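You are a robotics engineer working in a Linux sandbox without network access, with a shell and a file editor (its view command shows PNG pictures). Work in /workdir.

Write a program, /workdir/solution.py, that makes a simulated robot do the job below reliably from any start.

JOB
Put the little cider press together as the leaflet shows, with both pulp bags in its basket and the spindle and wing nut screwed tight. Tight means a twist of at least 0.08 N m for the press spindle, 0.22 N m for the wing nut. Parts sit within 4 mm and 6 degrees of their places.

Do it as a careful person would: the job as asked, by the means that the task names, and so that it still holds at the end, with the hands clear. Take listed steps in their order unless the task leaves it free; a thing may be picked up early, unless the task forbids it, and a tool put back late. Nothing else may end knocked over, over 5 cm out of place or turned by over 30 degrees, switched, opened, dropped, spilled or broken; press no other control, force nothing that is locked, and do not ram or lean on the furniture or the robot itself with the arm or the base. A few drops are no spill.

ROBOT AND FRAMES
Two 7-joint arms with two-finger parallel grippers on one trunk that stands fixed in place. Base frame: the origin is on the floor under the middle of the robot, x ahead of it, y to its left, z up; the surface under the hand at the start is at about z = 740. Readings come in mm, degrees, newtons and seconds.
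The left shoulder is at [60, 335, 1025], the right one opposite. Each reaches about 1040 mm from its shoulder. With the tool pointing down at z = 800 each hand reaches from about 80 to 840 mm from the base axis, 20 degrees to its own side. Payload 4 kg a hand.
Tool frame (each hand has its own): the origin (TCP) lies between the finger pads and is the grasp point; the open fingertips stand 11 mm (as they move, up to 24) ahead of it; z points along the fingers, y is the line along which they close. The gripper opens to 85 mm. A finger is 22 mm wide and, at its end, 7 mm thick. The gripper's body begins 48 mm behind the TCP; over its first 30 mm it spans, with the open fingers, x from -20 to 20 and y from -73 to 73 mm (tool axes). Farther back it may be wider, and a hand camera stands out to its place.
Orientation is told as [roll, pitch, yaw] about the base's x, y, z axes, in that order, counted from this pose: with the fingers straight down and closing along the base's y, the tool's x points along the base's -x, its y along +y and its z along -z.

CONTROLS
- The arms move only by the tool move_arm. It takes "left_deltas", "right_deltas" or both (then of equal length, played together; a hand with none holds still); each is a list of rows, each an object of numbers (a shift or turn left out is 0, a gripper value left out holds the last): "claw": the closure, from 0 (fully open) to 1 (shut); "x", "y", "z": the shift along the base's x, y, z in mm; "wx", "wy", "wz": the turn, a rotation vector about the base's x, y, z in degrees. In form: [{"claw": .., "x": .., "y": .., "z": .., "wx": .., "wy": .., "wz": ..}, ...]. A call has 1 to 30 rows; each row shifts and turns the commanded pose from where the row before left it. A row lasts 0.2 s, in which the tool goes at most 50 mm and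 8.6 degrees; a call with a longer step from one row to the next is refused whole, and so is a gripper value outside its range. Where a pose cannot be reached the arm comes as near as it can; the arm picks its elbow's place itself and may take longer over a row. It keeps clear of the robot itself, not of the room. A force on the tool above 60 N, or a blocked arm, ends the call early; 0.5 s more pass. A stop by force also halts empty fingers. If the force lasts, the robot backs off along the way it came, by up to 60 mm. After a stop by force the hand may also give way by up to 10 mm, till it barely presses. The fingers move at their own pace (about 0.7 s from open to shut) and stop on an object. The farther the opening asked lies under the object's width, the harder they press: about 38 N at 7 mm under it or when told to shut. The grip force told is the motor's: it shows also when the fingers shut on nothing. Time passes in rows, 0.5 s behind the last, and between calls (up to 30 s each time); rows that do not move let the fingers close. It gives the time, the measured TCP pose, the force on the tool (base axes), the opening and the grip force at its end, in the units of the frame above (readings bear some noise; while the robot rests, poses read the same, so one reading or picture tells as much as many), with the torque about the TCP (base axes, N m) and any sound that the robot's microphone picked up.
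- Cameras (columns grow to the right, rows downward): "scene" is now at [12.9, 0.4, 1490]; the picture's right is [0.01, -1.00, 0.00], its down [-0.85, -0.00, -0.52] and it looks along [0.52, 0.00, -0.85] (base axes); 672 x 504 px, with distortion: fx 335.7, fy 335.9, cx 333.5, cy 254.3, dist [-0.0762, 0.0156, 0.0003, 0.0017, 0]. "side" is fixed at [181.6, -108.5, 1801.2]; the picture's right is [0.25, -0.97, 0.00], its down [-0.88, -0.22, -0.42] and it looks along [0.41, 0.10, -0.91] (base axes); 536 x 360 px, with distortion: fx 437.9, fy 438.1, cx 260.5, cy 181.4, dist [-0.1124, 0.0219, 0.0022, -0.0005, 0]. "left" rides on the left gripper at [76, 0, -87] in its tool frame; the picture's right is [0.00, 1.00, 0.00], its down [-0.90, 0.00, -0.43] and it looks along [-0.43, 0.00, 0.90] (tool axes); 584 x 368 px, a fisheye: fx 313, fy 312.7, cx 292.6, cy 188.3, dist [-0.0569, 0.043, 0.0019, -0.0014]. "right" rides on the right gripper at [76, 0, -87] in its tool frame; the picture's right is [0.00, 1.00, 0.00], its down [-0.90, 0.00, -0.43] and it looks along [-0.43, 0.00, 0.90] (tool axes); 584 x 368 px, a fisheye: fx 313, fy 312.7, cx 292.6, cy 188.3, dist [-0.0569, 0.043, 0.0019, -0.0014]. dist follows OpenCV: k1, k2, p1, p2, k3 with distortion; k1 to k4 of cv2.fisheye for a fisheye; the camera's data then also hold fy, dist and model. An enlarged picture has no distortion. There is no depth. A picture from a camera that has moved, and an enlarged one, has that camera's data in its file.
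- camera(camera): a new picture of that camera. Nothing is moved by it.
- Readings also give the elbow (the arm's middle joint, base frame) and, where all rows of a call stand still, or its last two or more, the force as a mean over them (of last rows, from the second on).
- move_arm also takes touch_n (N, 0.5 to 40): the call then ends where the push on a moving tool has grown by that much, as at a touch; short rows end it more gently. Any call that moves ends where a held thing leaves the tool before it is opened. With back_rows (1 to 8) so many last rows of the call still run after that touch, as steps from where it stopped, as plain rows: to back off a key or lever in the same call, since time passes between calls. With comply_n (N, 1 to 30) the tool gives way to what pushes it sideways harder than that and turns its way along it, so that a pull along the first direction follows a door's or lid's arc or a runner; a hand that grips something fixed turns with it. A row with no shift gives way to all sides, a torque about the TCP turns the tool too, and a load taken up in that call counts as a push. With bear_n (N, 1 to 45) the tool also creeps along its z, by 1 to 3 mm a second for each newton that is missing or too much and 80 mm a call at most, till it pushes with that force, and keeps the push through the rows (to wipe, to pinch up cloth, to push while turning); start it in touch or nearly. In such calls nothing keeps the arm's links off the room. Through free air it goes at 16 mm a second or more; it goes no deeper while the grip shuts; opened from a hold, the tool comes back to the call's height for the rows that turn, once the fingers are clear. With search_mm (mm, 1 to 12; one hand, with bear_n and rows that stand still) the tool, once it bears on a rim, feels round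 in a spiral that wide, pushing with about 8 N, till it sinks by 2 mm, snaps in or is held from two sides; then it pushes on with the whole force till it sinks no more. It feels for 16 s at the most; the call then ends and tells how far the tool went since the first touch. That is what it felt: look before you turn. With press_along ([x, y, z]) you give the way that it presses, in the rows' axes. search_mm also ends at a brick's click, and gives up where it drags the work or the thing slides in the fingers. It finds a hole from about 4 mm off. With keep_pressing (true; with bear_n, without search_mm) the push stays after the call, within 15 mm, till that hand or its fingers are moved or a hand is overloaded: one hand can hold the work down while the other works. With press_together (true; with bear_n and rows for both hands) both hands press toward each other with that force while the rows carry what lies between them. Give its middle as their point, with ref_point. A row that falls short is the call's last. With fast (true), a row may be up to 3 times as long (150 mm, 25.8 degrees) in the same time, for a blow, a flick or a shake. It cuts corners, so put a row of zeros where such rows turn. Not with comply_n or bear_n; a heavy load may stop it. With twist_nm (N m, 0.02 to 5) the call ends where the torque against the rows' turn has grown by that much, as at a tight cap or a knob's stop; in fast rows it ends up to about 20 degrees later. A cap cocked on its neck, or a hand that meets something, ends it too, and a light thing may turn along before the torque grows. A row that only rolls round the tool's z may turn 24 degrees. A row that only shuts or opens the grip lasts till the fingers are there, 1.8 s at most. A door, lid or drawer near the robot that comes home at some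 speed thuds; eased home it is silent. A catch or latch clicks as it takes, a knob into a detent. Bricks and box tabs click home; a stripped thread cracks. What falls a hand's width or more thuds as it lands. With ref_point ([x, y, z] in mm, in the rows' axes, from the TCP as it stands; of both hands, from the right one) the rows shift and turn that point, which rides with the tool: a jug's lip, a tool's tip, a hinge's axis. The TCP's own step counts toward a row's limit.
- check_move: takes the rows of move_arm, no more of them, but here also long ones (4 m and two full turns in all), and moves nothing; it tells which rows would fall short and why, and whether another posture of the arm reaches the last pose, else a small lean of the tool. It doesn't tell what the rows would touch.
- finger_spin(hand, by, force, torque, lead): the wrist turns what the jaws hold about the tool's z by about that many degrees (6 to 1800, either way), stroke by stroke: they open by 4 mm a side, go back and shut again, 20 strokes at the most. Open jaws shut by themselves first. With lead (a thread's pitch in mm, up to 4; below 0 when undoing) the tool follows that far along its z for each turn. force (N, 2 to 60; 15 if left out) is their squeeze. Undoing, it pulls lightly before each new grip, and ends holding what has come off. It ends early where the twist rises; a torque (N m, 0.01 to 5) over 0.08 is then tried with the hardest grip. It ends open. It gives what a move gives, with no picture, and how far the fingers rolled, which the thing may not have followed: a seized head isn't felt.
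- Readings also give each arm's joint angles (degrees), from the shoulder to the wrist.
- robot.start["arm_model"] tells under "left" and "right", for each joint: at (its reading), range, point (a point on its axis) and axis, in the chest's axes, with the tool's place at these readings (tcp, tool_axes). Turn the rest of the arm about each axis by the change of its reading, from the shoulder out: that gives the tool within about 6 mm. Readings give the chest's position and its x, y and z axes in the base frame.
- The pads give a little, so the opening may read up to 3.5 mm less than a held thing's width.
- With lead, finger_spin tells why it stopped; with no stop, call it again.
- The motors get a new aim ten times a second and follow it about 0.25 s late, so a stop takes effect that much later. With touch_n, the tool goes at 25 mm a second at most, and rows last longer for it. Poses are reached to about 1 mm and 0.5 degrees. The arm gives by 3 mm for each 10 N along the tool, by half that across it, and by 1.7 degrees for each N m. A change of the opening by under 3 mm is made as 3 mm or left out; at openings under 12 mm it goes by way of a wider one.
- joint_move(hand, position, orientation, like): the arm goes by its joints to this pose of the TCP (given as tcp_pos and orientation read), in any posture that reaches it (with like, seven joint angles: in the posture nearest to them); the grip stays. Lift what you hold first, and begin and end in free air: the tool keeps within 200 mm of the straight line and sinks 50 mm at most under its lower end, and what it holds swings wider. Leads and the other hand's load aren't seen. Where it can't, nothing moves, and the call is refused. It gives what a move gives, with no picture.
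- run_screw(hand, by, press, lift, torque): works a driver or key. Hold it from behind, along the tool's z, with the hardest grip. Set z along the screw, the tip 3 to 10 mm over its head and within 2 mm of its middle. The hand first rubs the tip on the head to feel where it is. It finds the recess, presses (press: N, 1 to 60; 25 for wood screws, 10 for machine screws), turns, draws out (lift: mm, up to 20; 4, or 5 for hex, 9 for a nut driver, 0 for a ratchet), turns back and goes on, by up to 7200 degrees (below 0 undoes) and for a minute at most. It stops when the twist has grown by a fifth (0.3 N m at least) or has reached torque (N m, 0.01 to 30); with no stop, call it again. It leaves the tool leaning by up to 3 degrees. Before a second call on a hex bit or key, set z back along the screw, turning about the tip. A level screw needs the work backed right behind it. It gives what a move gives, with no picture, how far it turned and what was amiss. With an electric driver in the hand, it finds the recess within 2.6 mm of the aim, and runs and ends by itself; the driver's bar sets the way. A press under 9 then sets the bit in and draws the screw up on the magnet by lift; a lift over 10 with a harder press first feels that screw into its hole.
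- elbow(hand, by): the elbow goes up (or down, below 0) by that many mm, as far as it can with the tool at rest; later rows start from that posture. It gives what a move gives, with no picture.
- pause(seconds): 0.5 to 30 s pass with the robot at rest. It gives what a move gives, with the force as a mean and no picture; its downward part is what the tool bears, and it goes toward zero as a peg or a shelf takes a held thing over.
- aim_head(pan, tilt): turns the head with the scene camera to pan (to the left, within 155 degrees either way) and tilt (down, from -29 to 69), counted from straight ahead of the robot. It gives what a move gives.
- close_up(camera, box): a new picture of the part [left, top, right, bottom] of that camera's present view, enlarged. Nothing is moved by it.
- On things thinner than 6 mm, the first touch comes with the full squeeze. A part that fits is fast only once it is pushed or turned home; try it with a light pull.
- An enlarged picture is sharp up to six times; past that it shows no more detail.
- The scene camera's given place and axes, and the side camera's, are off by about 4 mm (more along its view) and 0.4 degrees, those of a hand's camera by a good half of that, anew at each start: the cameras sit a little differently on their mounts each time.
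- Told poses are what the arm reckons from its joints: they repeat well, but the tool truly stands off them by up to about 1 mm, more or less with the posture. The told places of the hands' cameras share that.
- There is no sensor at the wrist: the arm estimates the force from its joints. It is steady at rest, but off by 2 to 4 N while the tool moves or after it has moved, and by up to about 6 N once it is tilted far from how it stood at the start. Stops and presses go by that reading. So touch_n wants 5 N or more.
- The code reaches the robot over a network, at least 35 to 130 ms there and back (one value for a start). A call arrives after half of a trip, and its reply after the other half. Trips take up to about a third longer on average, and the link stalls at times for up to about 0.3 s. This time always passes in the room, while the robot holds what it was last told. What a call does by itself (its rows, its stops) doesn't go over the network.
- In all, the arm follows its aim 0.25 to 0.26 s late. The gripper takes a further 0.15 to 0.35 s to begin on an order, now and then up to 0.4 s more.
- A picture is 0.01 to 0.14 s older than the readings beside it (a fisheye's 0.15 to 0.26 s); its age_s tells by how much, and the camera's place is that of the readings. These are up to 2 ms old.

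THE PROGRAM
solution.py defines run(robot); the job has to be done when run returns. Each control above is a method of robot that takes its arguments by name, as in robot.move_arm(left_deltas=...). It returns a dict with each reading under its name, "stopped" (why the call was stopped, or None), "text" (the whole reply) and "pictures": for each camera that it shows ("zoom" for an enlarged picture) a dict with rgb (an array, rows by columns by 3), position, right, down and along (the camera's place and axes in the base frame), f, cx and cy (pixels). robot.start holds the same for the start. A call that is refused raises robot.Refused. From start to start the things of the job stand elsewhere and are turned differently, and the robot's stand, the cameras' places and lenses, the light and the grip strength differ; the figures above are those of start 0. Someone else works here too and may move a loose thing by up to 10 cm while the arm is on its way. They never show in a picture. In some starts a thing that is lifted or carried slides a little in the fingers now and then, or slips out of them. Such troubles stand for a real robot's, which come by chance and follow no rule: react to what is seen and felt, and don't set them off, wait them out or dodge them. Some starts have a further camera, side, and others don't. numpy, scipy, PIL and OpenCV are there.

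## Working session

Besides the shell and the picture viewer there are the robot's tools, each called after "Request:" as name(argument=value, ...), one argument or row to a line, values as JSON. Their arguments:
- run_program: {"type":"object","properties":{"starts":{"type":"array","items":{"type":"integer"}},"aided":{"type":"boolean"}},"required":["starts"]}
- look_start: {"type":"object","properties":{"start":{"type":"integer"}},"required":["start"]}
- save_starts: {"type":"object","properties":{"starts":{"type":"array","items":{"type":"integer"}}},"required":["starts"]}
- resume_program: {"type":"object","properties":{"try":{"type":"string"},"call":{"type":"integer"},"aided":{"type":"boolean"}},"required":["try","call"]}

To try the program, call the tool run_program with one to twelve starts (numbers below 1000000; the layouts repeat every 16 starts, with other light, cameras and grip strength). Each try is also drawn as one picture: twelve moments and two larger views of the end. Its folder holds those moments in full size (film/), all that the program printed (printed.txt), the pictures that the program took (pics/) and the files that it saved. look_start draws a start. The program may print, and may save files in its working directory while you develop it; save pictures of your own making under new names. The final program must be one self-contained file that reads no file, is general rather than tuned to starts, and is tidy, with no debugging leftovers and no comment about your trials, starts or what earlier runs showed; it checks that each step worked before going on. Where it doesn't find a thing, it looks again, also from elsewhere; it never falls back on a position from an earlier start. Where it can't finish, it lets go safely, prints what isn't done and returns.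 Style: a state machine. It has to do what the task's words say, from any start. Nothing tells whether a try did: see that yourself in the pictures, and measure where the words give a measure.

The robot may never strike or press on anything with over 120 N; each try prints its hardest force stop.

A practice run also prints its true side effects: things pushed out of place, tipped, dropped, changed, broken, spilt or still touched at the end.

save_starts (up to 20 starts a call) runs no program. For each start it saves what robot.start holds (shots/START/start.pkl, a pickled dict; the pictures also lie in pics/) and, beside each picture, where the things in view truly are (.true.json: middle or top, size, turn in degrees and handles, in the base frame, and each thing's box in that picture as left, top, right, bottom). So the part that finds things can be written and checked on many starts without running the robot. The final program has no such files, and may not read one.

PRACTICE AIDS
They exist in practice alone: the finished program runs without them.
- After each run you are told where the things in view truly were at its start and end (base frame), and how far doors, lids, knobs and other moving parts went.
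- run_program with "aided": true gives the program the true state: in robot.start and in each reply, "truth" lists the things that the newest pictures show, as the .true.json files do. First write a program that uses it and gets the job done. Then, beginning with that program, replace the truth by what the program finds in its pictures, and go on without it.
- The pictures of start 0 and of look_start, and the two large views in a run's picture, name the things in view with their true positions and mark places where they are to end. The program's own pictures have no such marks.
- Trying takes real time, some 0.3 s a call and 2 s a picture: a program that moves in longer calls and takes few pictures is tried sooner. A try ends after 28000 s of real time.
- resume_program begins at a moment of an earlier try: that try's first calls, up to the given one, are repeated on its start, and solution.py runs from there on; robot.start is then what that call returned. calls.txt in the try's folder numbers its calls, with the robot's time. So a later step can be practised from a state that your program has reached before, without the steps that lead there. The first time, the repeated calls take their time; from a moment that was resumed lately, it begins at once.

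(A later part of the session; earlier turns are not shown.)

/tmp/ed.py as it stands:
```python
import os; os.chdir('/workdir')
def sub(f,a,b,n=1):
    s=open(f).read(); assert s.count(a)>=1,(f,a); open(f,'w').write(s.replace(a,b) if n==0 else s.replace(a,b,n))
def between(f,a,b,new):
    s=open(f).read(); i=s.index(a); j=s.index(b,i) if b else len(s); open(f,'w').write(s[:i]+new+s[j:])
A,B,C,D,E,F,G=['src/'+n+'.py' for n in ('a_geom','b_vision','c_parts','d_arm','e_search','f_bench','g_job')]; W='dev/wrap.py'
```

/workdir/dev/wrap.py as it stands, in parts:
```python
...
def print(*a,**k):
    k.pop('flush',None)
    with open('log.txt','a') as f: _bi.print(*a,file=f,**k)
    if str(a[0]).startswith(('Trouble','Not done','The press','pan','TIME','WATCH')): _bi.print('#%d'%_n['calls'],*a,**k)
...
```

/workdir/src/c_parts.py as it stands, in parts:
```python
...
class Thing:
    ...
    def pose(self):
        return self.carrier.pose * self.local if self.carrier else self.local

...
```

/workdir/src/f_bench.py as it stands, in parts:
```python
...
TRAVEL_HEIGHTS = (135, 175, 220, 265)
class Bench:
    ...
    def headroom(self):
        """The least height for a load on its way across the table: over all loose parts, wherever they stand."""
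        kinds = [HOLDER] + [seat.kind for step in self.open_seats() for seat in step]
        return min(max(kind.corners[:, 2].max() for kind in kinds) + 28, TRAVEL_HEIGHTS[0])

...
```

```bash
cd /workdir && grep -n "headroom\|TRAVEL_HEIGHTS\|to_table" src/*.py && sed -n 1,400p src/f_bench.py
```

```text
src/f_bench.py:8:TRAVEL_HEIGHTS = (135, 175, 220, 265)
src/f_bench.py:122:    def headroom(self):
src/f_bench.py:125:        return min(max(kind.corners[:, 2].max() for kind in kinds) + 28, TRAVEL_HEIGHTS[0])
src/f_bench.py:131:        to_table = bool(arm.load) and goal.pose(after)[:, 2].min() < self.level + self.headroom()
src/f_bench.py:132:        for height in (self.headroom(),) * to_table + TRAVEL_HEIGHTS:


# ---------------------------------------------------------------- what stands on the table

LOOSE_KINDS = (BAG, HOOP, BOARD, BLOCK, NUT, WASHER, STAVE)
PARKED_HAND = Kind("parked hand", [Prism(circle(115, 12), 0, 700)], None, 0)
NEAR = 12.0
TRAVEL_HEIGHTS = (135, 175, 220, 265)


class Bench:
    """The things on the table and the seats that they are to fill."""

    def __init__(self):
        self.level = 740.0
        self.steps = leaflet_steps()
        self.things, self.shunned, self.upset = [], [], set()
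        self.area = np.zeros((0, 2))
        self.pan = self.overview = None

    def of(self, kind):
        return [thing for thing in self.things if thing.kind is kind]

    def on(self, carrier):
        return [thing for thing in self.things if thing.carrier is carrier]

    def standing(self, but=None):
        """All things that no hand holds."""
        return [thing for thing in self.things if thing is not but and not isinstance(thing.carrier, Arm)]

    def screens(self, but=None):
        """The bodies that may hide a thing; the parts in the pan belong to its shape."""
        return [thing.body for thing in self.standing(but)
                if thing is not self.pan and not (but is self.pan and thing.carrier is but)]

    def press(self):
        """The shape of the pan with the parts in it."""
        shape = SOCKETS + RIM * bool(self.on(self.pan))
        for part in self.on(self.pan):
            shape += [prism.placed(part.local, mute=True) for prism in part.kind.bulk if part.kind is not STAVE]
            if part.kind in (STAVE, HOOP, SPINDLE):
                shape += [prism.placed(part.local, step=3) for prism in part.kind.shape]
        return shape

    def spare(self, kind):
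        return [thing for thing in self.of(kind) if not thing.seat]

    def open_seats(self):
        """The seats that are still empty, step by step."""
        filled = [thing.seat for thing in self.things]
        steps = [[seat for seat in step if seat not in filled] for step in self.steps]
        return [step for step in steps if step]

    def lacks(self, kind):
        """How many things of a kind have yet to be found."""
        return max(sum(seat.kind is kind for step in self.steps for seat in step), 1) - len(self.of(kind))

    def looks(self, kind):
        """A kind as it now looks, which for the pan and the rack depends on the parts in them."""
        if kind is PAN and self.pan and self.on(self.pan):
            basket = Prism(circle(63, 12), PAN_FLOOR, HOOP_TOP, mute=True)
            return Kind("pan", PAN.shape + [basket], red_paint, 360, PAN.bulk)
        if kind is not RACK:
            return kind
        return stocked_rack([stave.local for stave in self.on(self.of(RACK)[0])] if self.of(RACK) else RACK_SLOTS)

    def add(self, kind, pose):
        thing = Thing(kind, pose)
        stock = {RACK: [(STAVE, slot) for slot in RACK_SLOTS], HOLDER: [(SPINDLE, IN_HOLDER)]}.get(kind, [])
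        self.things += [thing] + [Thing(part, pose * place, thing) for part, place in stock]
        self.pan = thing if kind is PAN else self.pan
        return thing

    def discover(self, search, kind):
        """Looks for the things of a kind that have yet to be found. Gives whether one was."""
        lacking = self.lacks(kind)
        for _ in range(lacking if kind is not STAVE or self.of(RACK) else 0):
            shunned = [point for sort, point in self.shunned if sort is kind]
            found, score = search.find(self.looks(kind), shunned=shunned)
            if kind in self.upset and kind.falls:
                found, score = best([(found, score), search.find(kind, rests=kind.falls, shunned=shunned)])
            if score < SURE:
                break
            thing = self.add(kind, found.pose)
            search.take(thing, *self.on(thing))
        return self.lacks(kind) < lacking

    def follow(self, search, thing):
        """Looks whether the pan, the rack or the holder has been moved."""
        looks, pose = self.looks(thing.kind), thing.pose
        found, score = search.find(looks, near=pose(looks.middle), yaws=[pose.yaw])
        if score < SURE or norm(found.pose.p - pose.p) > 10:
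            found, score = best([(found, score), search.find(looks, yaws=pose.yaw + np.arange(-36, 37, 12))])
            if score >= SURE and norm(found.pose.p - pose.p) > 10:
                thing.put(Pose.at(*found.pose.p, pose.yaw + wrap(found.pose.yaw - pose.yaw, looks.period)))

    def survey(self, view):
        """Brings all places up to date from a picture of the whole table."""
        self.overview = view
        self.things = [thing for thing in self.things if thing.carrier or thing.kind not in LOOSE_KINDS]
        search = Search(view, self.level)
        for kind in (PAN, RACK, BAG, LEAFLET, HOLDER) + LOOSE_KINDS[1:]:
            for thing in self.of(kind) if kind not in LOOSE_KINDS else ():
                if kind is PAN or self.on(thing):
                    self.follow(search, thing)
                search.take(thing, *self.on(thing))
            if kind is not LEAFLET:
                self.discover(search, kind)
            elif self.lacks(kind) and (pose := search.leaflet()):
                search.take(self.add(kind, pose))
        corners = [thing.corners for thing in self.standing() if thing.kind is not LEAFLET]
        if corners:
            outline = np.vstack([hull(np.vstack(corners)), self.area])
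            front = search.table_front(np.vstack(corners)[:, 0].min())
            self.area = hull(np.vstack([outline, outline * [0, 1] + [front, 0]]).clip([front, -np.inf]))

    def room(self, arm, points, but=None):
        """How near these points of an arm come to any thing or to the other, parked hand."""
        parked = Thing(PARKED_HAND, Pose.at(arm.home.p[0], -arm.home.p[1], self.level))
        return float(gap_to(self.standing(but) + [parked], points).min())

    def headroom(self):
        """The least height for a load on its way across the table: over all loose parts, wherever they stand."""
        kinds = [HOLDER] + [seat.kind for step in self.open_seats() for seat in step]
        return min(max(kind.corners[:, 2].max() for kind in kinds) + 28, TRAVEL_HEIGHTS[0])

    def route(self, arm, goal, opening):
        """Three legs, up, across and down, each a list of stances with the room around the hand there."""
        before, after = arm.outline(arm.opening), arm.outline(opening)
        outlines = (before, np.vstack([before, after]), after)
        to_table = bool(arm.load) and goal.pose(after)[:, 2].min() < self.level + self.headroom()
        for height in (self.headroom(),) * to_table + TRAVEL_HEIGHTS:
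            tops = [end.shifted(UP * max(self.level + height - end.pose(outlines[1])[:, 2].min(), 0))
                    for end in (arm.goal, goal)]
            legs = [[arm.eased(stance) for stance in [a] + a.steps(b, 28, 7.5)]
                    for a, b in itertools.pairwise([arm.goal, *tops, goal])]
            if all(arm.reaches(stance) for leg in legs for stance in leg):
                up, across, down = ([(stance, self.room(arm, stance.pose(outline))) for stance in leg]
                                    for leg, outline in zip(legs, outlines))
                if min(room for _, room in across) >= NEAR and min(room for _, room in down) > 0:
                    return up, across, down
        return None

    def free_poses(self, part, allowed):
        """Poses in which a part could be set down on the allowed spots of the table, the best first."""
        kind = part.kind
        grid = [vec(*p, self.level) for p in np.mgrid[260:900:20, -500:500:20].reshape(2, -1).T]
        spots = np.array([spot for spot in grid if inset(self.area, spot) > 25 and allowed(spot)])
        if not len(spots):
            return []
        foot = skin([Prism(hull(kind.corners - kind.middle), 4, 4)], 12)
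        radius = np.linalg.norm(foot, axis=1).max()
        costs = 100 * self.overview.clutter(spots, radius + 10) + np.linalg.norm(spots - part.middle, axis=1) / 40
        for sort, point in self.shunned:
            costs += 50 * (sort is None) * (np.linalg.norm(spots - point, axis=1) < 2 * radius)
        poses = []
        for yaw in ALL_ROUND:
            points = spots[:, None] + Pose.at(yaw=yaw)(foot)
            gaps = gap_to(self.standing(part), points.reshape(-1, 3)).reshape(points.shape[:2])
            gaps = np.minimum(gaps, inset(self.area, points) - 8).min(1).clip(None, 45)
            poses += [(cost - gap, Pose.at(*spot, yaw) * Pose(-flat(kind.middle)))
                      for spot, cost, gap in zip(spots, costs, gaps) if gap > 8]
        return [pose for _, pose in sorted(poses, key=lambda pair: pair[0])]


# ---------------------------------------------------------------- choosing a grip

@dataclass
class Plan:
    """An arm takes a part with the tool at a pose in the part's frame.

    With a seat, the goal is the part's pose in the pan's frame; without, it is a spot on the table.
    """
    arm: Arm
    part: Thing
    grip: Grip
    tool: Pose
    goal: Pose = None
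    seat: Seat = None
    cost: float = 0.0

    @property
    def pick(self):
        return self.arm.stance_for(self.part.pose * self.tool)

    def over(self, rise):
        """The stance in which the fingertips stand so far above the part."""
        pick = self.pick
        return self.arm.eased(pick.shifted(UP * (rise + self.part.corners[:, 2].max() - pick.p[2] + 22)))


def strain(arm, stance, roll=175):
    """Grows as a stance nears the arm's limits."""
    return abs(arm.roll(stance) - roll) / 120 + max(arm.stretch(stance) - 690, 0) / 15


def grasps(bench, arm, part, grips, lean, ignored=None):
    """The ways in which an arm can take a part; with lean, the hand may lean to reach it."""
    for grip in grips:
        if bool(grip.pitch) != part.toppled:
            continue
        stance = exact = arm.stance_for(part.pose * grip.tool)
        if lean and not grip.pitch:
            stance = arm.eased(exact, spare=9)
            fingers = hand_skin(round(grip.width))
            stance = stance.shifted(UP * (exact.pose(fingers)[:, 2].min() - stance.pose(fingers)[:, 2].min()))
        plan = Plan(arm, part, grip, part.pose.inverse() * stance.pose)
        if norm(stance.lean) > (55 if grip.pitch else 28) or not arm.reaches(stance, 6):
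            continue
        if not (lean or arm.reaches(stance.shifted(UP * part.kind.lift))):
            continue
        hand = stance.pose(hand_skin(round(grip.opening)))
        room = bench.room(arm, hand, ignored or part)
        if room > (0.5 if part.carrier else 3) and gap_to([part], hand).min() > grip.gap / 4:
            sideways = abs(stance.lean @ stance.pose.R[:, 0])
            slant = abs(norm(stance.lean) - 40 * part.toppled)
            plan.cost = strain(arm, stance) + max(18 - room, 0) / 3 + slant / 8 + sideways / 3 + 8 / grip.gap
            yield plan


def direct_plan(bench, arm, parts, seat, ignored=None):
    """The best way for an arm to take one of the parts straight to the seat, if there is one."""
    kind, pan, plans = seat.kind, bench.pan.pose, []
    neighbours = [thing.local.p for thing in bench.on(bench.pan) if kind is STAVE]
    roll = 175 + 100 * arm.side * (kind is NUT)
    for part in parts:
        for plan, yaw in itertools.product(grasps(bench, arm, part, kind.grips, False, ignored), kind.turns):
            goal = seat.pose * Pose.at(yaw=yaw)
            tool = goal.shifted(UP * seat.release) * plan.tool
            put = arm.stance_for(pan * tool)
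            if arm.reaches(put, 6) and arm.reaches(put.shifted(UP * min(seat.hover - seat.release, 40))):
                blind = sum(norm(flat(p - (tool * CAMERA).p)) < 55 for p in neighbours)
                cost = plan.cost + strain(arm, put, roll) + abs(put.yaw - plan.pick.yaw) / 200 + 3 * blind
                plans.append((Plan(arm, part, plan.grip, plan.tool, goal, seat, cost), put))
    for plan, put in sorted(plans, key=lambda pair: pair[0].cost):
        if bench.room(arm, put.shifted(UP * 3).pose(hand_skin(round(plan.grip.opening))), ignored or plan.part) > 0.3:
            return plan
    return None


def relay_plan(bench, arms, builder, parts, seat, spared=()):
    """A way to set one of the parts down where the builder can take it to the seat, if there is one.

    The table within reach of the spared arms is left free.
    """
    kind = seat.kind

    @functools.cache
    def goals(arm, part):
        return bench.free_poses(part, lambda spot: arm.spans(spot) and builder.spans(spot)
                                and not any(other.spans(spot, -90) for other in spared))

    @functools.cache
    def onward(part, goal):
        return direct_plan(bench, builder, [Thing(kind, goal)], seat, part)

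    def choices(plan):
        arm, part, hand = plan.arm, plan.part, hand_skin(round(plan.grip.opening))
        puts = ((goal, arm.stance_for(goal * plan.tool)) for goal in goals(arm, part))
        puts = (pair for pair in puts if arm.reaches(pair[1], 15) and not arm.cramped(pair[1].shifted(UP * 50)))
        for goal, put in itertools.islice(puts, 200):
            room = bench.room(arm, put.pose(hand), part)
            if room > 6 and onward(part, goal):
                cost = strain(arm, put) + max(18 - room, 0) / 3 + abs(put.yaw - plan.pick.yaw) / 200
                yield replace(plan, goal=goal, cost=cost + onward(part, goal).cost)

    plans = [plan for arm in arms for part in parts
             for plan in grasps(bench, arm, part, kind.spare_grips + kind.grips, True)]
    for plan in sorted(plans, key=lambda plan: plan.cost)[:12]:
        if found := list(itertools.islice(choices(plan), 12)):
            return min(found, key=lambda choice: choice.cost)
    return None


def righting_plan(bench, arms, builder, parts, seat):
    """A way to stand a toppled part on its other end, if there is one."""
    toppled = [part for part in parts if part.toppled]
    for part in toppled:
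        part.put(part.pose.turned_about(part.middle, part.pose.R[:, 0] * 180))
    return relay_plan(bench, arms, builder, toppled, seat)


def clearing_plan(bench, builder, helper):
    """A way to move a part out of the strip of table that both arms reach, if there is one."""
    seats = {seat.kind: seat for step in bench.open_seats() for seat in step}
    parts = [part for part in bench.on(None) if part.kind in seats and helper.spans(part.middle, -40)]
    for part in sorted(parts, key=lambda part: max(norm(part.middle - arm.shoulder) for arm in (builder, helper))):
        if plan := relay_plan(bench, [builder], builder, [part], seats[part.kind], [helper]):
            return plan
    return None
```

```bash
cd /workdir && cat > /tmp/e1.py <<'EOF'
exec(open('/tmp/ed.py').read())
sub(F, """        to_table = bool(arm.load) and goal.pose(after)[:, 2].min() < self.level + self.headroom()
        for height in (self.headroom(),) * to_table + TRAVEL_HEIGHTS:
""", """        to_table = arm.load and goal.pose(after)[:, 2].min() < self.level + self.headroom()
        for height in (self.headroom(), *TRAVEL_HEIGHTS) if to_table else TRAVEL_HEIGHTS:
""")
EOF
python3 /tmp/e1.py && sed -n 127,142p src/f_bench.py && python3 /tmp/lint.py; timeout 400 python3 dev/fake.py 0 1 2 3 4 5 6 7 8 9 10 11 12 13 14 15 2>&1 | tail -40
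```

```text
    def route(self, arm, goal, opening):
        """Three legs, up, across and down, each a list of stances with the room around the hand there."""
        before, after = arm.outline(arm.opening), arm.outline(opening)
        outlines = (before, np.vstack([before, after]), after)
        to_table = arm.load and goal.pose(after)[:, 2].min() < self.level + self.headroom()
        for height in (self.headroom(), *TRAVEL_HEIGHTS) if to_table else TRAVEL_HEIGHTS:
            tops = [end.shifted(UP * max(self.level + height - end.pose(outlines[1])[:, 2].min(), 0))
                    for end in (arm.goal, goal)]
            legs = [[arm.eased(stance) for stance in [a] + a.steps(b, 28, 7.5)]
                    for a, b in itertools.pairwise([arm.goal, *tops, goal])]
            if all(arm.reaches(stance) for leg in legs for stance in leg):
                up, across, down = ([(stance, self.room(arm, stance.pose(outline))) for stance in leg]
                                    for leg, outline in zip(legs, outlines))
                if min(room for _, room in across) >= NEAR and min(room for _, room in down) > 0:
                    return up, across, down
        return None
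once: ['__call__', '__mul__', '__post_init__', 'calibrate', 'check', 'choose', 'find_pan', 'finish', 'give_up', 'pull_pan', 'recover', 'screw_nut', 'screw_spindle', 'seek', 'set_down', 'square_bag']
attrs never read: set()
unused in red_paint {'light'}
unused in wood_paint {'light'}
unused in pale_paint {'light'}
unused in walnut_paint {'light'}
unused in brass_paint {'light'}
unused in iron_paint {'red'}
0 ok 934s cpu 10 p bag:r>(520,-180)L0 p bag:l>(680,60)L10 board:r>(481,-208)L0 block:r>(520,-180)L0 block:r>(520,-180)L2 asher:r>(500,-200)L15 g nut:r>(500,-200)L0
1 ok 799s cpu 8 board:r>(552,-181)L0 asher:r>(420,-240)L0 g nut:r>(580,-120)L0
2 ok 1017s cpu 9 p bag:r>(600,-80)L0 p bag:r>(580,-80)L17 board:r>(556,-100)L0 board:r>(600,-56)L0 block:r>(520,-180)L0 block:r>(580,-120)L0 g nut:r>(580,-120)L0
3 ok 907s cpu 9 p bag:r>(600,-100)L0 p bag:r>(620,-60)L8 board:r>(552,-79)L0 board:r>(581,-152)L0 block:r>(560,-140)L0 block:r>(560,-140)L0
4 ok 819s cpu 8 p bag:r>(560,-140)L0 block:r>(380,-260)L0 g nut:r>(580,-120)L0
5 ok 899s cpu 9 p bag:r>(440,-240)L0 board:r>(440,-264)L0 block:r>(620,-60)L0 g nut:r>(560,-140)L0
6 ok 823s cpu 8 p bag:r>(460,-220)L0 p bag:l>(680,400)L10 asher:r>(540,-160)L0 g nut:r>(600,-100)L0
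7 ok 904s cpu 9 p bag:r>(460,100)L0 p bag:r>(460,100)L0 block:r>(460,-220)L0 block:r>(520,-140)L0 asher:r>(500,-180)L0
8 ok 923s cpu 9 p bag:r>(500,-80)L0 board:r>(501,-188)L0 block:r>(460,-220)L0 block:r>(540,-160)L0 g nut:r>(500,-200)L0
9 ok 884s cpu 9 p bag:r>(460,120)L0 p bag:r>(460,80)L10 board:r>(480,-116)L0 block:r>(520,-180)L0 block:r>(520,-180)L0
10 ok 773s cpu 8 board:r>(621,-112)L0 asher:r>(540,-160)L0
11 ok 925s cpu 9 p bag:l>(640,0)L10 board:r>(539,-132)L0 block:r>(580,-120)L0 asher:r>(660,0)L7 g nut:r>(620,-60)L0
12 ok 776s cpu 7 block:r>(620,-60)L0 g nut:r>(520,-180)L0
13 ok 852s cpu 9 p bag:r>(460,-220)L0 block:r>(560,-140)L0 asher:r>(560,-140)L0 g nut:r>(500,-200)L0
14 ok 978s cpu 10 p bag:r>(500,-60)L0 p bag:l>(720,300)L15 board:r>(564,-160)L0 block:r>(580,-120)L8 block:r>(600,-100)L3 asher:r>(540,-160)L0 g nut:r>(580,-120)L11
15 ok 882s cpu 9 p bag:r>(600,-80)L0 board:r>(492,-179)L0 block:r>(540,-160)L0 asher:r>(580,-120)L0 g nut:r>(640,-40)L5
```

```bash
cd /workdir && cat src/g_job.py | head -c 29000
```

```text
# ---------------------------------------------------------------- the job

SPINDLE_TWIST, NUT_TWIST, LAST_NUT_TWIST, THREAD_LEAD = 0.15, 0.32, 0.42, 2.0
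EASY_REACH, LONGEST_PULL, FINGER_TO_PAN_AXIS = 628.0, 46.0, 36.0
BAG_TUCK = 1.2
MOST_TROUBLES, MOST_STATES = 8, 500


class State(enum.Enum):
    SURVEY = "looks over the table"
    SEEK = "looks for a missing thing with the hands' cameras"
    CALIBRATE = "learns how the cameras sit"
    PULL_PAN = "draws the pan within easy reach"
    FIND_PAN = "takes a close look at the pan"
    CHOOSE = "chooses the next part and the way to take it"
    PICK = "takes the part"
    SET_DOWN = "sets the part down within the builder's reach"
    SEAT = "puts the part into its seat"
    SCREW_SPINDLE = "screws the spindle tight"
    SCREW_NUT = "screws the wing nut tight"
    CHECK = "looks how the part sits"
    SQUARE_BAG = "pushes the bag straight"
    RECOVER = "gets clear after trouble"
    GIVE_UP = "lets go safely"
    FINISH = "takes the hands away"
    END = "has ended"


class Job:
    """The state machine. Each state is a method that gives the next state."""

    def __init__(self, robot):
        self.link = Link(robot)
        self.arms = [Arm(self.link, name) for name in ("left", "right")]
        self.bench = Bench()
        self.builder = self.helper = self.plan = self.origin = None
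        self.scene_shift = np.zeros(3)
        self.pan_is_sure = self.pan_was_sought = self.survey_is_fresh = False
        self.troubles = self.corrections = 0

    def run(self, state=State.SURVEY):
        for count in range(MOST_STATES):
            if state is State.END:
                return
            try:
                state = getattr(self, state.name.lower())()
            except Trouble as trouble:
                print(f"Trouble while the robot {state.value}: {trouble}.")
                state = self.after(trouble, state)
            if count == MOST_STATES - 10 and state is not State.END:
                state = State.GIVE_UP

    def after(self, trouble, state):
        self.troubles += 1
        if self.plan:
            self.bench.upset.add(self.plan.part.kind)
        for arm in self.arms:
            if arm.load and isinstance(trouble, Lost):
                arm.load.put(self.origin.pose, self.origin.carrier)
                arm.load = None
        if state is State.FINISH:
            return State.END
        if state is State.GIVE_UP:
            return State.FINISH
        return State.RECOVER if self.troubles <= MOST_TROUBLES else State.GIVE_UP

    # ------------------------------------------------------------ moving about

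    def travel(self, arm, goal, opening=None):
        """Takes the hand over all things to the goal, slowly wherever it comes near one."""
        for other in self.arms:
            if other is not arm and goal is not arm.home:
                self.park(other)
        opening = arm.opening if opening is None else opening
        legs = self.bench.route(arm, goal, opening)
        if not legs:
            raise Trouble(f"the {arm.name} hand has no free way")
        for leg in legs:
            if leg is legs[1] and abs(opening - arm.opening) > 2:
                arm.set_opening(opening)
            steps = [(b, min(room_a, room_b) < NEAR) for (a, room_a), (b, room_b) in itertools.pairwise(leg)
                     if norm(a.p - b.p) + a.angle_to(b) > 0.2]
            for near, stretch in itertools.groupby(steps, key=lambda step: step[1]):
                stances = [stance for stance, _ in stretch]
                if not near:
                    arm.move(*stances)
                elif not arm.feel(*stances, force=10):
                    raise Trouble(f"the {arm.name} hand touched something on its way")

    def park(self, arm):
        if norm(arm.pose.p - arm.home.p) > 10:
            self.travel(arm, arm.home)

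    def rise(self, arm, by, force=15.0):
        """Lifts the hand slowly."""
        top = arm.goal.p[2] + by
        for _ in range(2):
            if arm.feel(*map(arm.eased, arm.goal.steps(arm.goal.at_height(top), 20, 8)), force=force):
                return
        raise Trouble(f"the {arm.name} hand is held back")

    def let_go(self, arm, carrier=None):
        """Opens the fingers and lifts them over the part."""
        part, pose, arm.load = arm.load, arm.load.pose, None
        part.put(pose, carrier)
        arm.set_opening(arm.grip.opening)
        self.rise(arm, part.corners[:, 2].max() - arm.pose.p[2] + 30)

    # ------------------------------------------------------------ looking

    def overview(self):
        """A sharp picture of the whole work area from the head."""
        self.link.call("aim_head", pan=0, tilt=52)
        whole = View(self.link.call("camera", camera="scene")["pictures"]["scene"])
        pixels = whole.project([(*corner, self.bench.level + z) for corner in WORK_AREA for z in (0, 130)])
        columns, rows = (np.linspace(pixels[:, i].min(), pixels[:, i].max(), count) for i, count in ((0, 4), (1, 3)))
        view = View(mosaic([self.link.enlarge("scene", whole, np.array([xs, ys]).T + [[-5], [5]])
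                            for ys in itertools.pairwise(rows) for xs in itertools.pairwise(columns)]))
        view.frame = view.frame.shifted(self.scene_shift)
        return view

    def look_from_above(self, arm, point, radius, distance, rolls=(60, 130, 200, 270), but=None):
        """A picture of the place round a point, from the first of these rolls that the hand can get to."""
        for roll in rolls:
            stance = arm.facing(point, distance, roll)
            hand = stance.pose(arm.outline(arm.opening))
            if self.bench.room(arm, hand) > 20 and self.bench.route(arm, stance, arm.opening):
                self.travel(arm, stance)
                view = arm.look(around(point, radius), self.bench.screens(but))
                view.screens += [arm.load.body] if arm.load else []
                return view
        return None

    def sight(self, arm, part):
        """Finds out just where the part stands that the hand is over."""
        bench = self.bench
        sought = part.carrier if part.carrier in bench.of(RACK) + bench.of(HOLDER) else part
        if sought.carrier is None:
            looks = bench.looks(sought.kind)
            others = [thing for thing in bench.standing(sought) if thing.carrier is not sought]
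            view = arm.look(margin_round(sought.pose(looks.corners), 30))
            yaw, rests = (bearing(sought.pose.R[:, 2]), looks.falls) if sought.toppled else (sought.pose.yaw, None)
            yaws = yaw + np.array([0, -10, 10, -20, 20][:5 if looks.period else 1])
            found, score = Search(view, bench.level, others).find(looks, sought.pose(looks.middle), yaws, rests)
            if score < SURE:
                bench.shunned += [(sought.kind, sought.middle)] * (self.survey_is_fresh and self.troubles > 0)
                raise Trouble(f"the {sought.kind.name} is not where it was seen")
            sought.put(found.pose)
        if part.kind is SPINDLE and part.carrier:
            view = arm.look(margin_round(part.corners, 12), bench.screens(part))
            part.put(fit(view, SPINDLE.shape, part.pose, (0.7, 0.7, 0, 0.7, 0.7, 0), (4, 2, 1))[0], part.carrier)

    def look_at_load(self, arm, pushed=False):
        """Finds out how the part lies in the fingers: it may have slid down, and a push may have tilted it."""
        load = arm.load
        span = margin_round(np.vstack([arm.hold(load.kind.corners) + UP * down for down in (0, 15)]), 12)
        twin = arm.look(arm.pose(span))
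        arm.move(arm.eased(arm.goal.shifted(UP * 15 + 2.5 * arm.goal.pose.R[:, 1])))
        view = arm.look(arm.pose(span), self.bench.screens())
        view.twins.append(twin)
        arm.hold = match_load(view, load.kind, arm.hold, pushed)
        load.put(view.tool * arm.hold, arm)

    def look_at_pan(self, arm):
        """Makes sure from beside the load that the pan stands where it did."""
        bench, pan = self.bench, self.bench.pan
        top = max(thing.corners[:, 2].max() for thing in bench.on(pan) + [pan])
        span = np.vstack([around(pan.pose(UP * PAN_FLOOR), 100), around(flat(pan.pose.p) + UP * top, 75)])
        view = arm.look(span, bench.screens(pan) + [arm.load.body])
        pose, share = fit(view, bench.press(), pan.pose, (2, 2, 0, 0, 0, 1), (2.5, 1.2, 0.7))
        shift = pose.p - pan.pose.p
        if share > 0.48:
            pan.put(pose if arm.load.kind is STAVE else pan.pose.shifted(unit(shift) * max(norm(shift) - 1.2, 0)))
        elif not self.pan_was_sought:
            raise Trouble("the pan is not to be made out where it was")

    def look_at_seated(self, arm, part, place):
        """The pose of a part that the hand has just let go near a place, or None if it does not show there.

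        A bag's turn shows well only from one of its ends.
        """
        bench = self.bench
        view = arm.look(margin_round(place(part.kind.corners), 15), bench.screens(part))
        pose, share = match_seated(view, part.kind, place, bench.pan.pose.p)
        if share < 0.6 or part.kind is BAG:
            now, end_on = arm.roll(arm.goal), arm.side * (place.yaw + 90 - bearing(place.p - arm.shoulder)) % 180
            rolls = sorted((end_on, end_on + 180), key=lambda roll: abs(roll - 175)) * (part.kind is BAG)
            rolls += sorted((60, 130, 200, 270), key=lambda roll: abs(abs(roll - now) - 100))
            if view := self.look_from_above(arm, place(part.kind.middle), part.kind.radius + 20, 260, rolls, part):
                pose, share = best([(pose, min(share, 0.55)), match_seated(view, part.kind, place, bench.pan.pose.p)])
        return pose if share > 0.5 else None

    # ------------------------------------------------------------ states: getting ready

    def onward(self):
        """The state that follows once the table has been looked at."""
        if not self.bench.pan:
            return State.SEEK
        if not self.builder:
            return State.CALIBRATE
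        if not self.pan_is_sure:
            return State.FIND_PAN
        if self.plan and self.plan.arm.load:
            return State.SEAT if self.plan.seat else State.SET_DOWN
        return State.CHOOSE

    def survey(self):
        for arm in self.arms:
            self.park(arm)
        before = self.bench.pan and self.bench.pan.pose
        self.bench.survey(self.overview())
        self.pan_is_sure &= bool(before) and self.bench.pan.pose is before
        self.survey_is_fresh = True
        return self.onward()

    def seek(self):
        bench = self.bench
        kind = bench.open_seats()[0][0].kind if bench.pan else PAN
        source = {STAVE: RACK, SPINDLE: HOLDER}.get(kind, kind)
        kind = source if bench.lacks(source) else kind
        points = [vec(x, y, bench.level) for y in (-90, -350, 170, 430) for x in (720, 450)]
        for point in points:
            arm = min(self.arms, key=lambda arm: norm(point - arm.shoulder))
            view = self.look_from_above(arm, point, 190, 400, (30, 90, 150))
            if view and bench.discover(Search(view, bench.level, bench.standing()), kind):
                return self.onward()
        bench.shunned.clear()
        raise Trouble(f"no {kind.name} is to be seen")

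    def pan_sightings(self, arm, viewpoints):
        """Views of the sockets, each with the pan's pose as it shows there."""
        pan, sightings = self.bench.pan, []
        for distance, rolls in viewpoints:
            view = self.look_from_above(arm, pan.pose(UP * PAN_TOP), 125, distance, rolls, pan)
            pose, share = match_pan(view, SOCKETS, pan.pose, (0, 8, -8)) if view else (None, 0)
            if share > 0.65:
                sightings.append((view, pose))
        if len(sightings) < 0.6 * len(viewpoints):
            raise Trouble("the pan is not where it was seen")
        return sightings

    def touch_pan_floor(self, arm, middle, yaw):
        """Lowers the shut fingers onto the floor between the sockets. Gives the floor's height."""
        stance = arm.stance_for(Stance(flat(middle) + UP * (self.bench.level + PAN_FLOOR + 24), yaw).pose)
        self.travel(arm, arm.eased(stance.shifted(UP * 35)), 0)
        arm.feel(arm.eased(stance.shifted(UP * 6)))
        if arm.feel(arm.eased(stance.shifted(-UP * 12)), force=6, pace=1.5) or arm.pose.p[2] > stance.p[2] + 10:
            raise Trouble("the pan's floor is not where it seemed")
        return arm.pose(vec(0, 0, 24))[2]

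    def calibrate(self):
        bench, seen = self.bench, self.bench.pan.pose
        source = (bench.of(RACK) + [bench.pan])[0]
        builder, helper = sorted(self.arms, key=lambda arm: norm(source.pose.p - arm.shoulder))
        sightings = self.pan_sightings(builder, [(260, (40, 70)), (180, (110, 130)), (250, (180, 200)),
                                                 (180, (250, 230)), (230, (320, 290))])
        middle = np.mean([pose.p for _, pose in sightings], 0)
        bench.level = self.touch_pan_floor(builder, middle, bearing(middle - builder.shoulder) + 175) - PAN_FLOOR
        self.rise(builder, 30)
        guess = Pose.at(*middle[:2], bench.level, sightings[0][1].yaw)
        sightings = [(view, pose * Pose.at(yaw=45 * round(wrap(guess.yaw - pose.yaw) / 45)))
                     for view, pose in sightings]
        builder.mount, pose = adjust_mount(sightings, guess, (20, 20, 0, 0, 0, 10))
        pose = face_spout([view for view, _ in sightings], pose)
        shift = flat(pose.p - seen.p)
        if norm(shift) > 25:
            raise Trouble("the pan has been moved")
        self.scene_shift = self.scene_shift + shift
        bench.overview.frame, bench.area = bench.overview.frame.shifted(shift), bench.area + shift[:2]
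        for thing in bench.on(None):
            thing.put(thing.pose.shifted(pose.p - seen.p))
        bench.pan.put(pose)
        sightings = self.pan_sightings(helper, [(270, (30, 60)), (200, (100, 70)), (240, (190, 150))])
        helper.mount, _ = adjust_mount(sightings, pose, (0.5, 0.5, 0.3, 0, 0, 0.2))
        self.builder, self.helper, self.pan_is_sure = builder, helper, True
        return State.PULL_PAN

    def pull_pan(self):
        bench, arm, pan = self.bench, self.builder, self.bench.pan
        span = flat(arm.shoulder - pan.pose.p)
        distance = min(norm(span) - EASY_REACH, LONGEST_PULL)
        if distance < 4:
            return State.CHOOSE
        ways = [heading(bearing(span) + angle) for angle in (0, 15, -15, 30, -30)]
        way = max(ways, key=lambda way: min(bench.room(arm, pan.pose.shifted(way * distance)(PAN.skin), pan), 15))
        self.touch_pan_floor(arm, pan.pose.p, bearing(way))
        self.rise(arm, 4)
        start, target = arm.goal, pan.pose.shifted(way * distance)
        for _ in range(4):
            short = (target.p - arm.pose(vec(0, 0, 20))) @ way + FINGER_TO_PAN_AXIS
            if short > 1.5:
                arm.feel(arm.goal.shifted(way * short), force=40, pace=2)
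        pulled = max((arm.pose(vec(0, 0, 20)) - pan.pose.p) @ way - FINGER_TO_PAN_AXIS, 0)
        pan.put(pan.pose.shifted(way * pulled))
        arm.feel(arm.eased(start.shifted(way * (pulled + 15))), force=40)
        self.rise(arm, 35)
        return State.FIND_PAN

    def find_pan(self):
        pan = self.bench.pan
        arms = sorted((self.builder, self.helper), key=lambda arm: bool(arm.load))
        for arm, rolls in itertools.product(arms, ((130, 60), (270, 200))):
            view = self.look_from_above(arm, pan.pose(UP * PAN_TOP), 125, 330 + 130 * bool(arm.load), rolls, pan)
            pose, share = match_pan(view, self.bench.press(), pan.pose) if view else (None, 0)
            if share > 0.52:
                shift, twist = norm(pose.p - pan.pose.p), abs(wrap(pose.yaw - pan.pose.yaw))
                if shift > 4 or share > 0.8 and (shift > 2 or twist > 1.5):
                    pan.put(pose)
                self.pan_is_sure = self.pan_was_sought = True
                return self.onward()
        raise Trouble("the pan is not where it was seen")

    # ------------------------------------------------------------ states: fetching a part

    def choose(self):
        bench, builder = self.bench, self.builder
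        if not bench.open_seats():
            return State.FINISH
        seat = max(bench.open_seats()[0], key=lambda seat: norm(bench.pan.pose(seat.pose.p) - builder.shoulder))
        parts = bench.spare(seat.kind)
        if not parts:
            return State.SEEK if self.survey_is_fresh else State.SURVEY
        self.plan = (direct_plan(bench, builder, parts, seat) or relay_plan(bench, self.arms, builder, parts, seat)
                     or righting_plan(bench, self.arms, builder, parts, seat)
                     or clearing_plan(bench, builder, self.helper))
        if not self.plan:
            raise Trouble(f"no hand can take the {seat.kind.name}")
        return State.PICK

    def pick(self):
        plan = self.plan
        arm, part, grip, before = plan.arm, plan.part, plan.grip, plan.pick
        self.travel(arm, plan.over(45), grip.opening)
        self.sight(arm, part)
        if norm(plan.pick.p - before.p) > 12 or plan.pick.angle_to(before) > 10:
            return State.CHOOSE
        self.survey_is_fresh = self.pan_was_sought = False
        arm.settle(plan.over(30), 0.8)
        if grip.gap < 3 and arm.feel(plan.over(14)):
            arm.settle(plan.over(14), 0.3)
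        if not arm.feel(plan.over(0), plan.pick) and norm(arm.pose.p - plan.pick.p) > 2.5:
            raise Trouble(f"the fingers met something beside the {part.kind.name}")
        arm.set_opening(0)
        if abs(arm.opening - grip.width) > 4:
            arm.set_opening(grip.opening)
            self.bench.things.remove(part)
            raise Trouble(f"the fingers did not get the {part.kind.name}")
        self.origin = Thing(part.kind, part.pose, part.carrier)
        arm.load, arm.grip, arm.hold = part, grip, arm.pose.inverse() * grip.centred(part.pose, arm.pose)
        part.put(arm.pose * arm.hold, arm)
        self.rise(arm, part.kind.lift, force=30)
        return State.SEAT if plan.seat else State.SET_DOWN

    def lay(self, arm, pose):
        """Takes the load to a pose and lowers it till it touches. Gives whether it found the table there."""
        def holding(rise):
            return arm.eased(arm.stance_for(pose.shifted(UP * rise) * arm.load.local.inverse()))

        self.travel(arm, holding(arm.load.kind.lift + 5))
        self.look_at_load(arm, pushed=bool(arm.grip.pitch))
        arm.feel(holding(4), force=7)
        return not arm.feel(holding(-9), force=5, pace=2) and arm.load.pose.p[2] < pose.p[2] + 4.5

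    def set_down(self):
        arm, part, goal = self.plan.arm, self.plan.part, self.plan.goal
        if not self.lay(arm, goal):
            self.bench.shunned.append((None, goal(part.kind.middle)))
            self.rise(arm, 20)
            self.lay(arm, self.origin.pose)
            self.let_go(arm)
            raise Trouble(f"there is no bare table where the {part.kind.name} was to go")
        self.let_go(arm)
        part.put(goal)
        return State.CHOOSE

    # ------------------------------------------------------------ states: putting it together

    def over_seat(self, rise, aside=(0, 0, 0)):
        """The stance that holds the load so far above its seat."""
        arm, pose = self.plan.arm, self.bench.pan.pose * self.plan.goal.shifted(UP * rise + aside)
        return arm.eased(arm.stance_for(pose * arm.load.local.inverse()))

    def offset(self):
        """From the seat to the part."""
        return self.plan.part.pose.p - self.bench.pan.pose(self.plan.goal.p)

    def aim(self, pushed):
        """Brings the load right over its seat."""
        arm, seat = self.plan.arm, self.plan.seat
        self.look_at_load(arm, pushed)
        self.look_at_pan(arm)
        if not arm.feel(self.over_seat(seat.hover, seat.aside), self.over_seat(seat.hover)):
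            raise Trouble(f"the {seat.kind.name} met something over its seat")
        arm.settle(self.over_seat(seat.hover), 0.3)

    def lower(self, force):
        """Lowers the load into its seat, feeling round if it stays on a rim. Gives whether it got there."""
        arm, seat = self.plan.arm, self.plan.seat
        highest = seat.release + (9 if seat.kind is STAVE else 4.5)
        if seat.kind is SPINDLE:
            beside = 12 * unit(flat(arm.shoulder - arm.pose.p))
            arm.feel(self.over_seat(seat.release + 8, beside), force=6)
            arm.feel(self.over_seat(seat.release - 8, beside), force=6, pace=1.5)
            highest = self.offset()[2] - 1.2
            self.rise(arm, 5)
            arm.settle(self.over_seat(highest + 5), 0.3)
        stances = [self.over_seat(rise) for rise in np.linspace(self.offset()[2], seat.release + 3, 4)[1:]]
        if arm.feel(*stances, force=6):
            arm.feel(self.over_seat(seat.release - 7 * (seat.kind is not BAG)), force=6, pace=1.5)
        if self.offset()[2] > highest:
            arm.bear(force, search_mm=3)
        return self.offset()[2] <= highest

    def seat(self):
        arm, seat = self.plan.arm, self.plan.seat
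        self.travel(arm, self.over_seat(seat.hover + 10, seat.aside))
        for force in (10, 16, 25):
            self.aim(pushed=force > 10)
            if self.lower(force):
                break
            self.rise(arm, seat.hover + 5 - self.offset()[2], force=30)
        else:
            raise Trouble(f"the {seat.kind.name} does not go into its seat")
        if seat.kind in (SPINDLE, NUT):
            return State.SCREW_SPINDLE if seat.kind is SPINDLE else State.SCREW_NUT
        if seat.kind is STAVE:
            arm.bear(force)
        if seat.kind is BAG:
            # Near the spindle, the bag's foot clears the sockets as it slides down.
            arm.settle(self.over_seat(seat.release, -BAG_TUCK * unit(seat.aside)), 0.3)
        self.let_go(arm, self.bench.pan)
        return State.CHECK

    def screw_spindle(self):
        arm, spindle = self.plan.arm, self.plan.part
        spindle.put(self.bench.pan.pose * self.plan.goal, self.bench.pan)
        arm.load = None
        for _ in range(7):
            reply = self.link.call("finger_spin", hand=arm.name, by=720, force=20, torque=SPINDLE_TWIST,
                                   lead=THREAD_LEAD)
            arm.goal = arm.stance
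            if reply["stopped"]:
                break
        self.rise(arm, 45)
        if "twist" not in (reply["stopped"] or ""):
            raise Trouble("the spindle does not get tight")
        return State.CHECK

    def turn_nut(self, arm):
        """One stroke, as far as the wrist rolls, and slow near the washer. Gives whether the nut is tight.

        The twist is read with some noise, so a stop counts only if a slower try meets that twist too.
        """
        roll = arm.roll(arm.stance)
        angle = min(roll - 60 if arm.side > 0 else 286 - roll, 232)
        pace = 8.0 if self.offset()[2] > 3 else 3.0
        if arm.play([{"wz": -pace}] * max(int(angle / pace), 1), bear_n=7, twist_nm=NUT_TWIST) or self.offset()[2] > 8:
            return False
        if arm.play([{"wz": -1.5}] * 30, twist_nm=LAST_NUT_TWIST):
            return arm.reading("wrist_torque")[2] > NUT_TWIST
        return "torque" in self.link.readings["stopped"]

    def take_nut_again(self, arm):
        """Rolls the wrist back by half a turn if it can, and grips the hub between the wings."""
        nut, pan = self.plan.part, self.bench.pan
        back = Stance(arm.goal.p, arm.goal.yaw + 180)
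        if 35 < arm.roll(back) < 310:
            arm.move(back)
            nut.put(nut.pose * Pose.at(yaw=180), pan)
        pose = self.look_at_seated(arm, nut, nut.pose)
        if not pose:
            raise Trouble("the wing nut is not to be seen on the spindle")
        nut.put(Pose.at(*pose.p, pose.yaw), pan)
        stance = arm.stance_for(nut.pose * self.plan.grip.tool)
        over = stance.at_height(arm.goal.p[2])
        arm.move(arm.eased(over))
        arm.settle(arm.eased(over))
        if not arm.feel(stance):
            raise Trouble("the fingers met the wing nut")
        arm.set_opening(0)
        nut.put(nut.pose, arm)
        arm.load = nut

    def screw_nut(self):
        arm, nut = self.plan.arm, self.plan.part
        for _ in range(40):
            if not arm.load:
                self.take_nut_again(arm)
            tight = self.turn_nut(arm)
            self.let_go(arm, self.bench.pan)
            if tight:
                self.plan.goal = nut.local
                return State.CHECK
        raise Trouble("the wing nut does not get tight")

    def check(self):
        bench, plan = self.bench, self.plan
        arm, part, seat = plan.arm, plan.part, plan.seat
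        place = bench.pan.pose * plan.goal
        part.put(place, bench.pan)
        arm.move(arm.eased(arm.goal.shifted(UP * 35)))
        pose = self.look_at_seated(arm, part, place)
        if not pose:
            bench.things.remove(part)
            raise Trouble(f"the {part.kind.name} is not in its seat")
        error = place.inverse() * pose
        if part.kind in (BAG, BOARD, BLOCK):
            part.put(Pose.at(*pose.p[:2], place.p[2], pose.yaw), bench.pan)
            if (abs(error.yaw) > 4.5 or norm(flat(error.p)) > 3.5 and part.kind is not BAG) and self.corrections < 3:
                self.corrections += 1
                return State.SQUARE_BAG if part.kind is BAG else State.CHOOSE
        part.seat, self.troubles, self.corrections = seat, 0, 0
        return State.CHOOSE if any(seat.kind is step[0].kind for step in bench.open_seats()) else State.SURVEY

    def square_bag(self):
        """One finger of the open hand pushes back the end of the bag's flat side that stands out."""
        arm, bag, opening = self.plan.arm, self.plan.part, 76
        place = self.bench.pan.pose * self.plan.goal
        error = place.inverse() * bag.pose
        end = np.sign(error.yaw)
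        start = error((BAG_FLAT, 35 * end, 0))[0] - 3

        def pad_at(x, height):
            grips = both_ways((x + opening / 2, 31 * end, height), 90, opening)
            stances = [arm.stance_for(place * grip.tool) for grip in grips]
            return arm.eased(min(stances, key=lambda stance: strain(arm, stance)))

        self.travel(arm, pad_at(start, BAG_HEIGHT + 75), opening)
        arm.feel(pad_at(start, BAG_HEIGHT + 10))
        arm.settle(pad_at(start, BAG_HEIGHT + 10))
        arm.feel(pad_at(start, BAG_HEIGHT - 22), force=6, pace=3)
        arm.feel(arm.goal.shifted(place.R[:, 0] * (BAG_FLAT + self.corrections - start)), force=8, pace=1.5)
        arm.feel(arm.goal.shifted(-4 * place.R[:, 0]), force=8, pace=1.5)
        self.rise(arm, 60)
        return State.CHECK

    # ------------------------------------------------------------ states: trouble and the end

    def recover(self):
        self.pan_is_sure = False
        for arm in self.arms:
            arm.goal = arm.stance
            if norm(arm.pose.p - arm.home.p) > 10:
                arm.feel(arm.eased(arm.goal.shifted(UP * 30)), force=25)
        return State.SURVEY

    def give_up(self):
        for arm in self.arms:
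            if arm.load:
                self.lay(arm, self.origin.pose)
                self.let_go(arm)
        return State.FINISH

    def finish(self):
        missing = [seat.kind.name for step in self.bench.open_seats() for seat in step]
        print("Not done: " + ", ".join(missing) + "." if missing else "The press is put together.")
        for arm in self.arms:
            self.park(arm)
        return State.END


def run(robot):
    Job(robot).run()
```

```bash
cd /workdir && cat src/[a-z]_*.py > solution.py && rm -rf /tmp/src_bak10 && cp -r src /tmp/src_bak10 && python3 -c "import solution; print('import ok')" && wc solution.py && grep -n "to_table" solution.py && grep -n "open(\|savez\|imwrite\|truth" solution.py
```

```text
import ok
 2019 11206 95877 solution.py
1295:        to_table = arm.load and goal.pose(after)[:, 2].min() < self.level + self.headroom()
1296:        for height in (self.headroom(), *TRAVEL_HEIGHTS) if to_table else TRAVEL_HEIGHTS:
```

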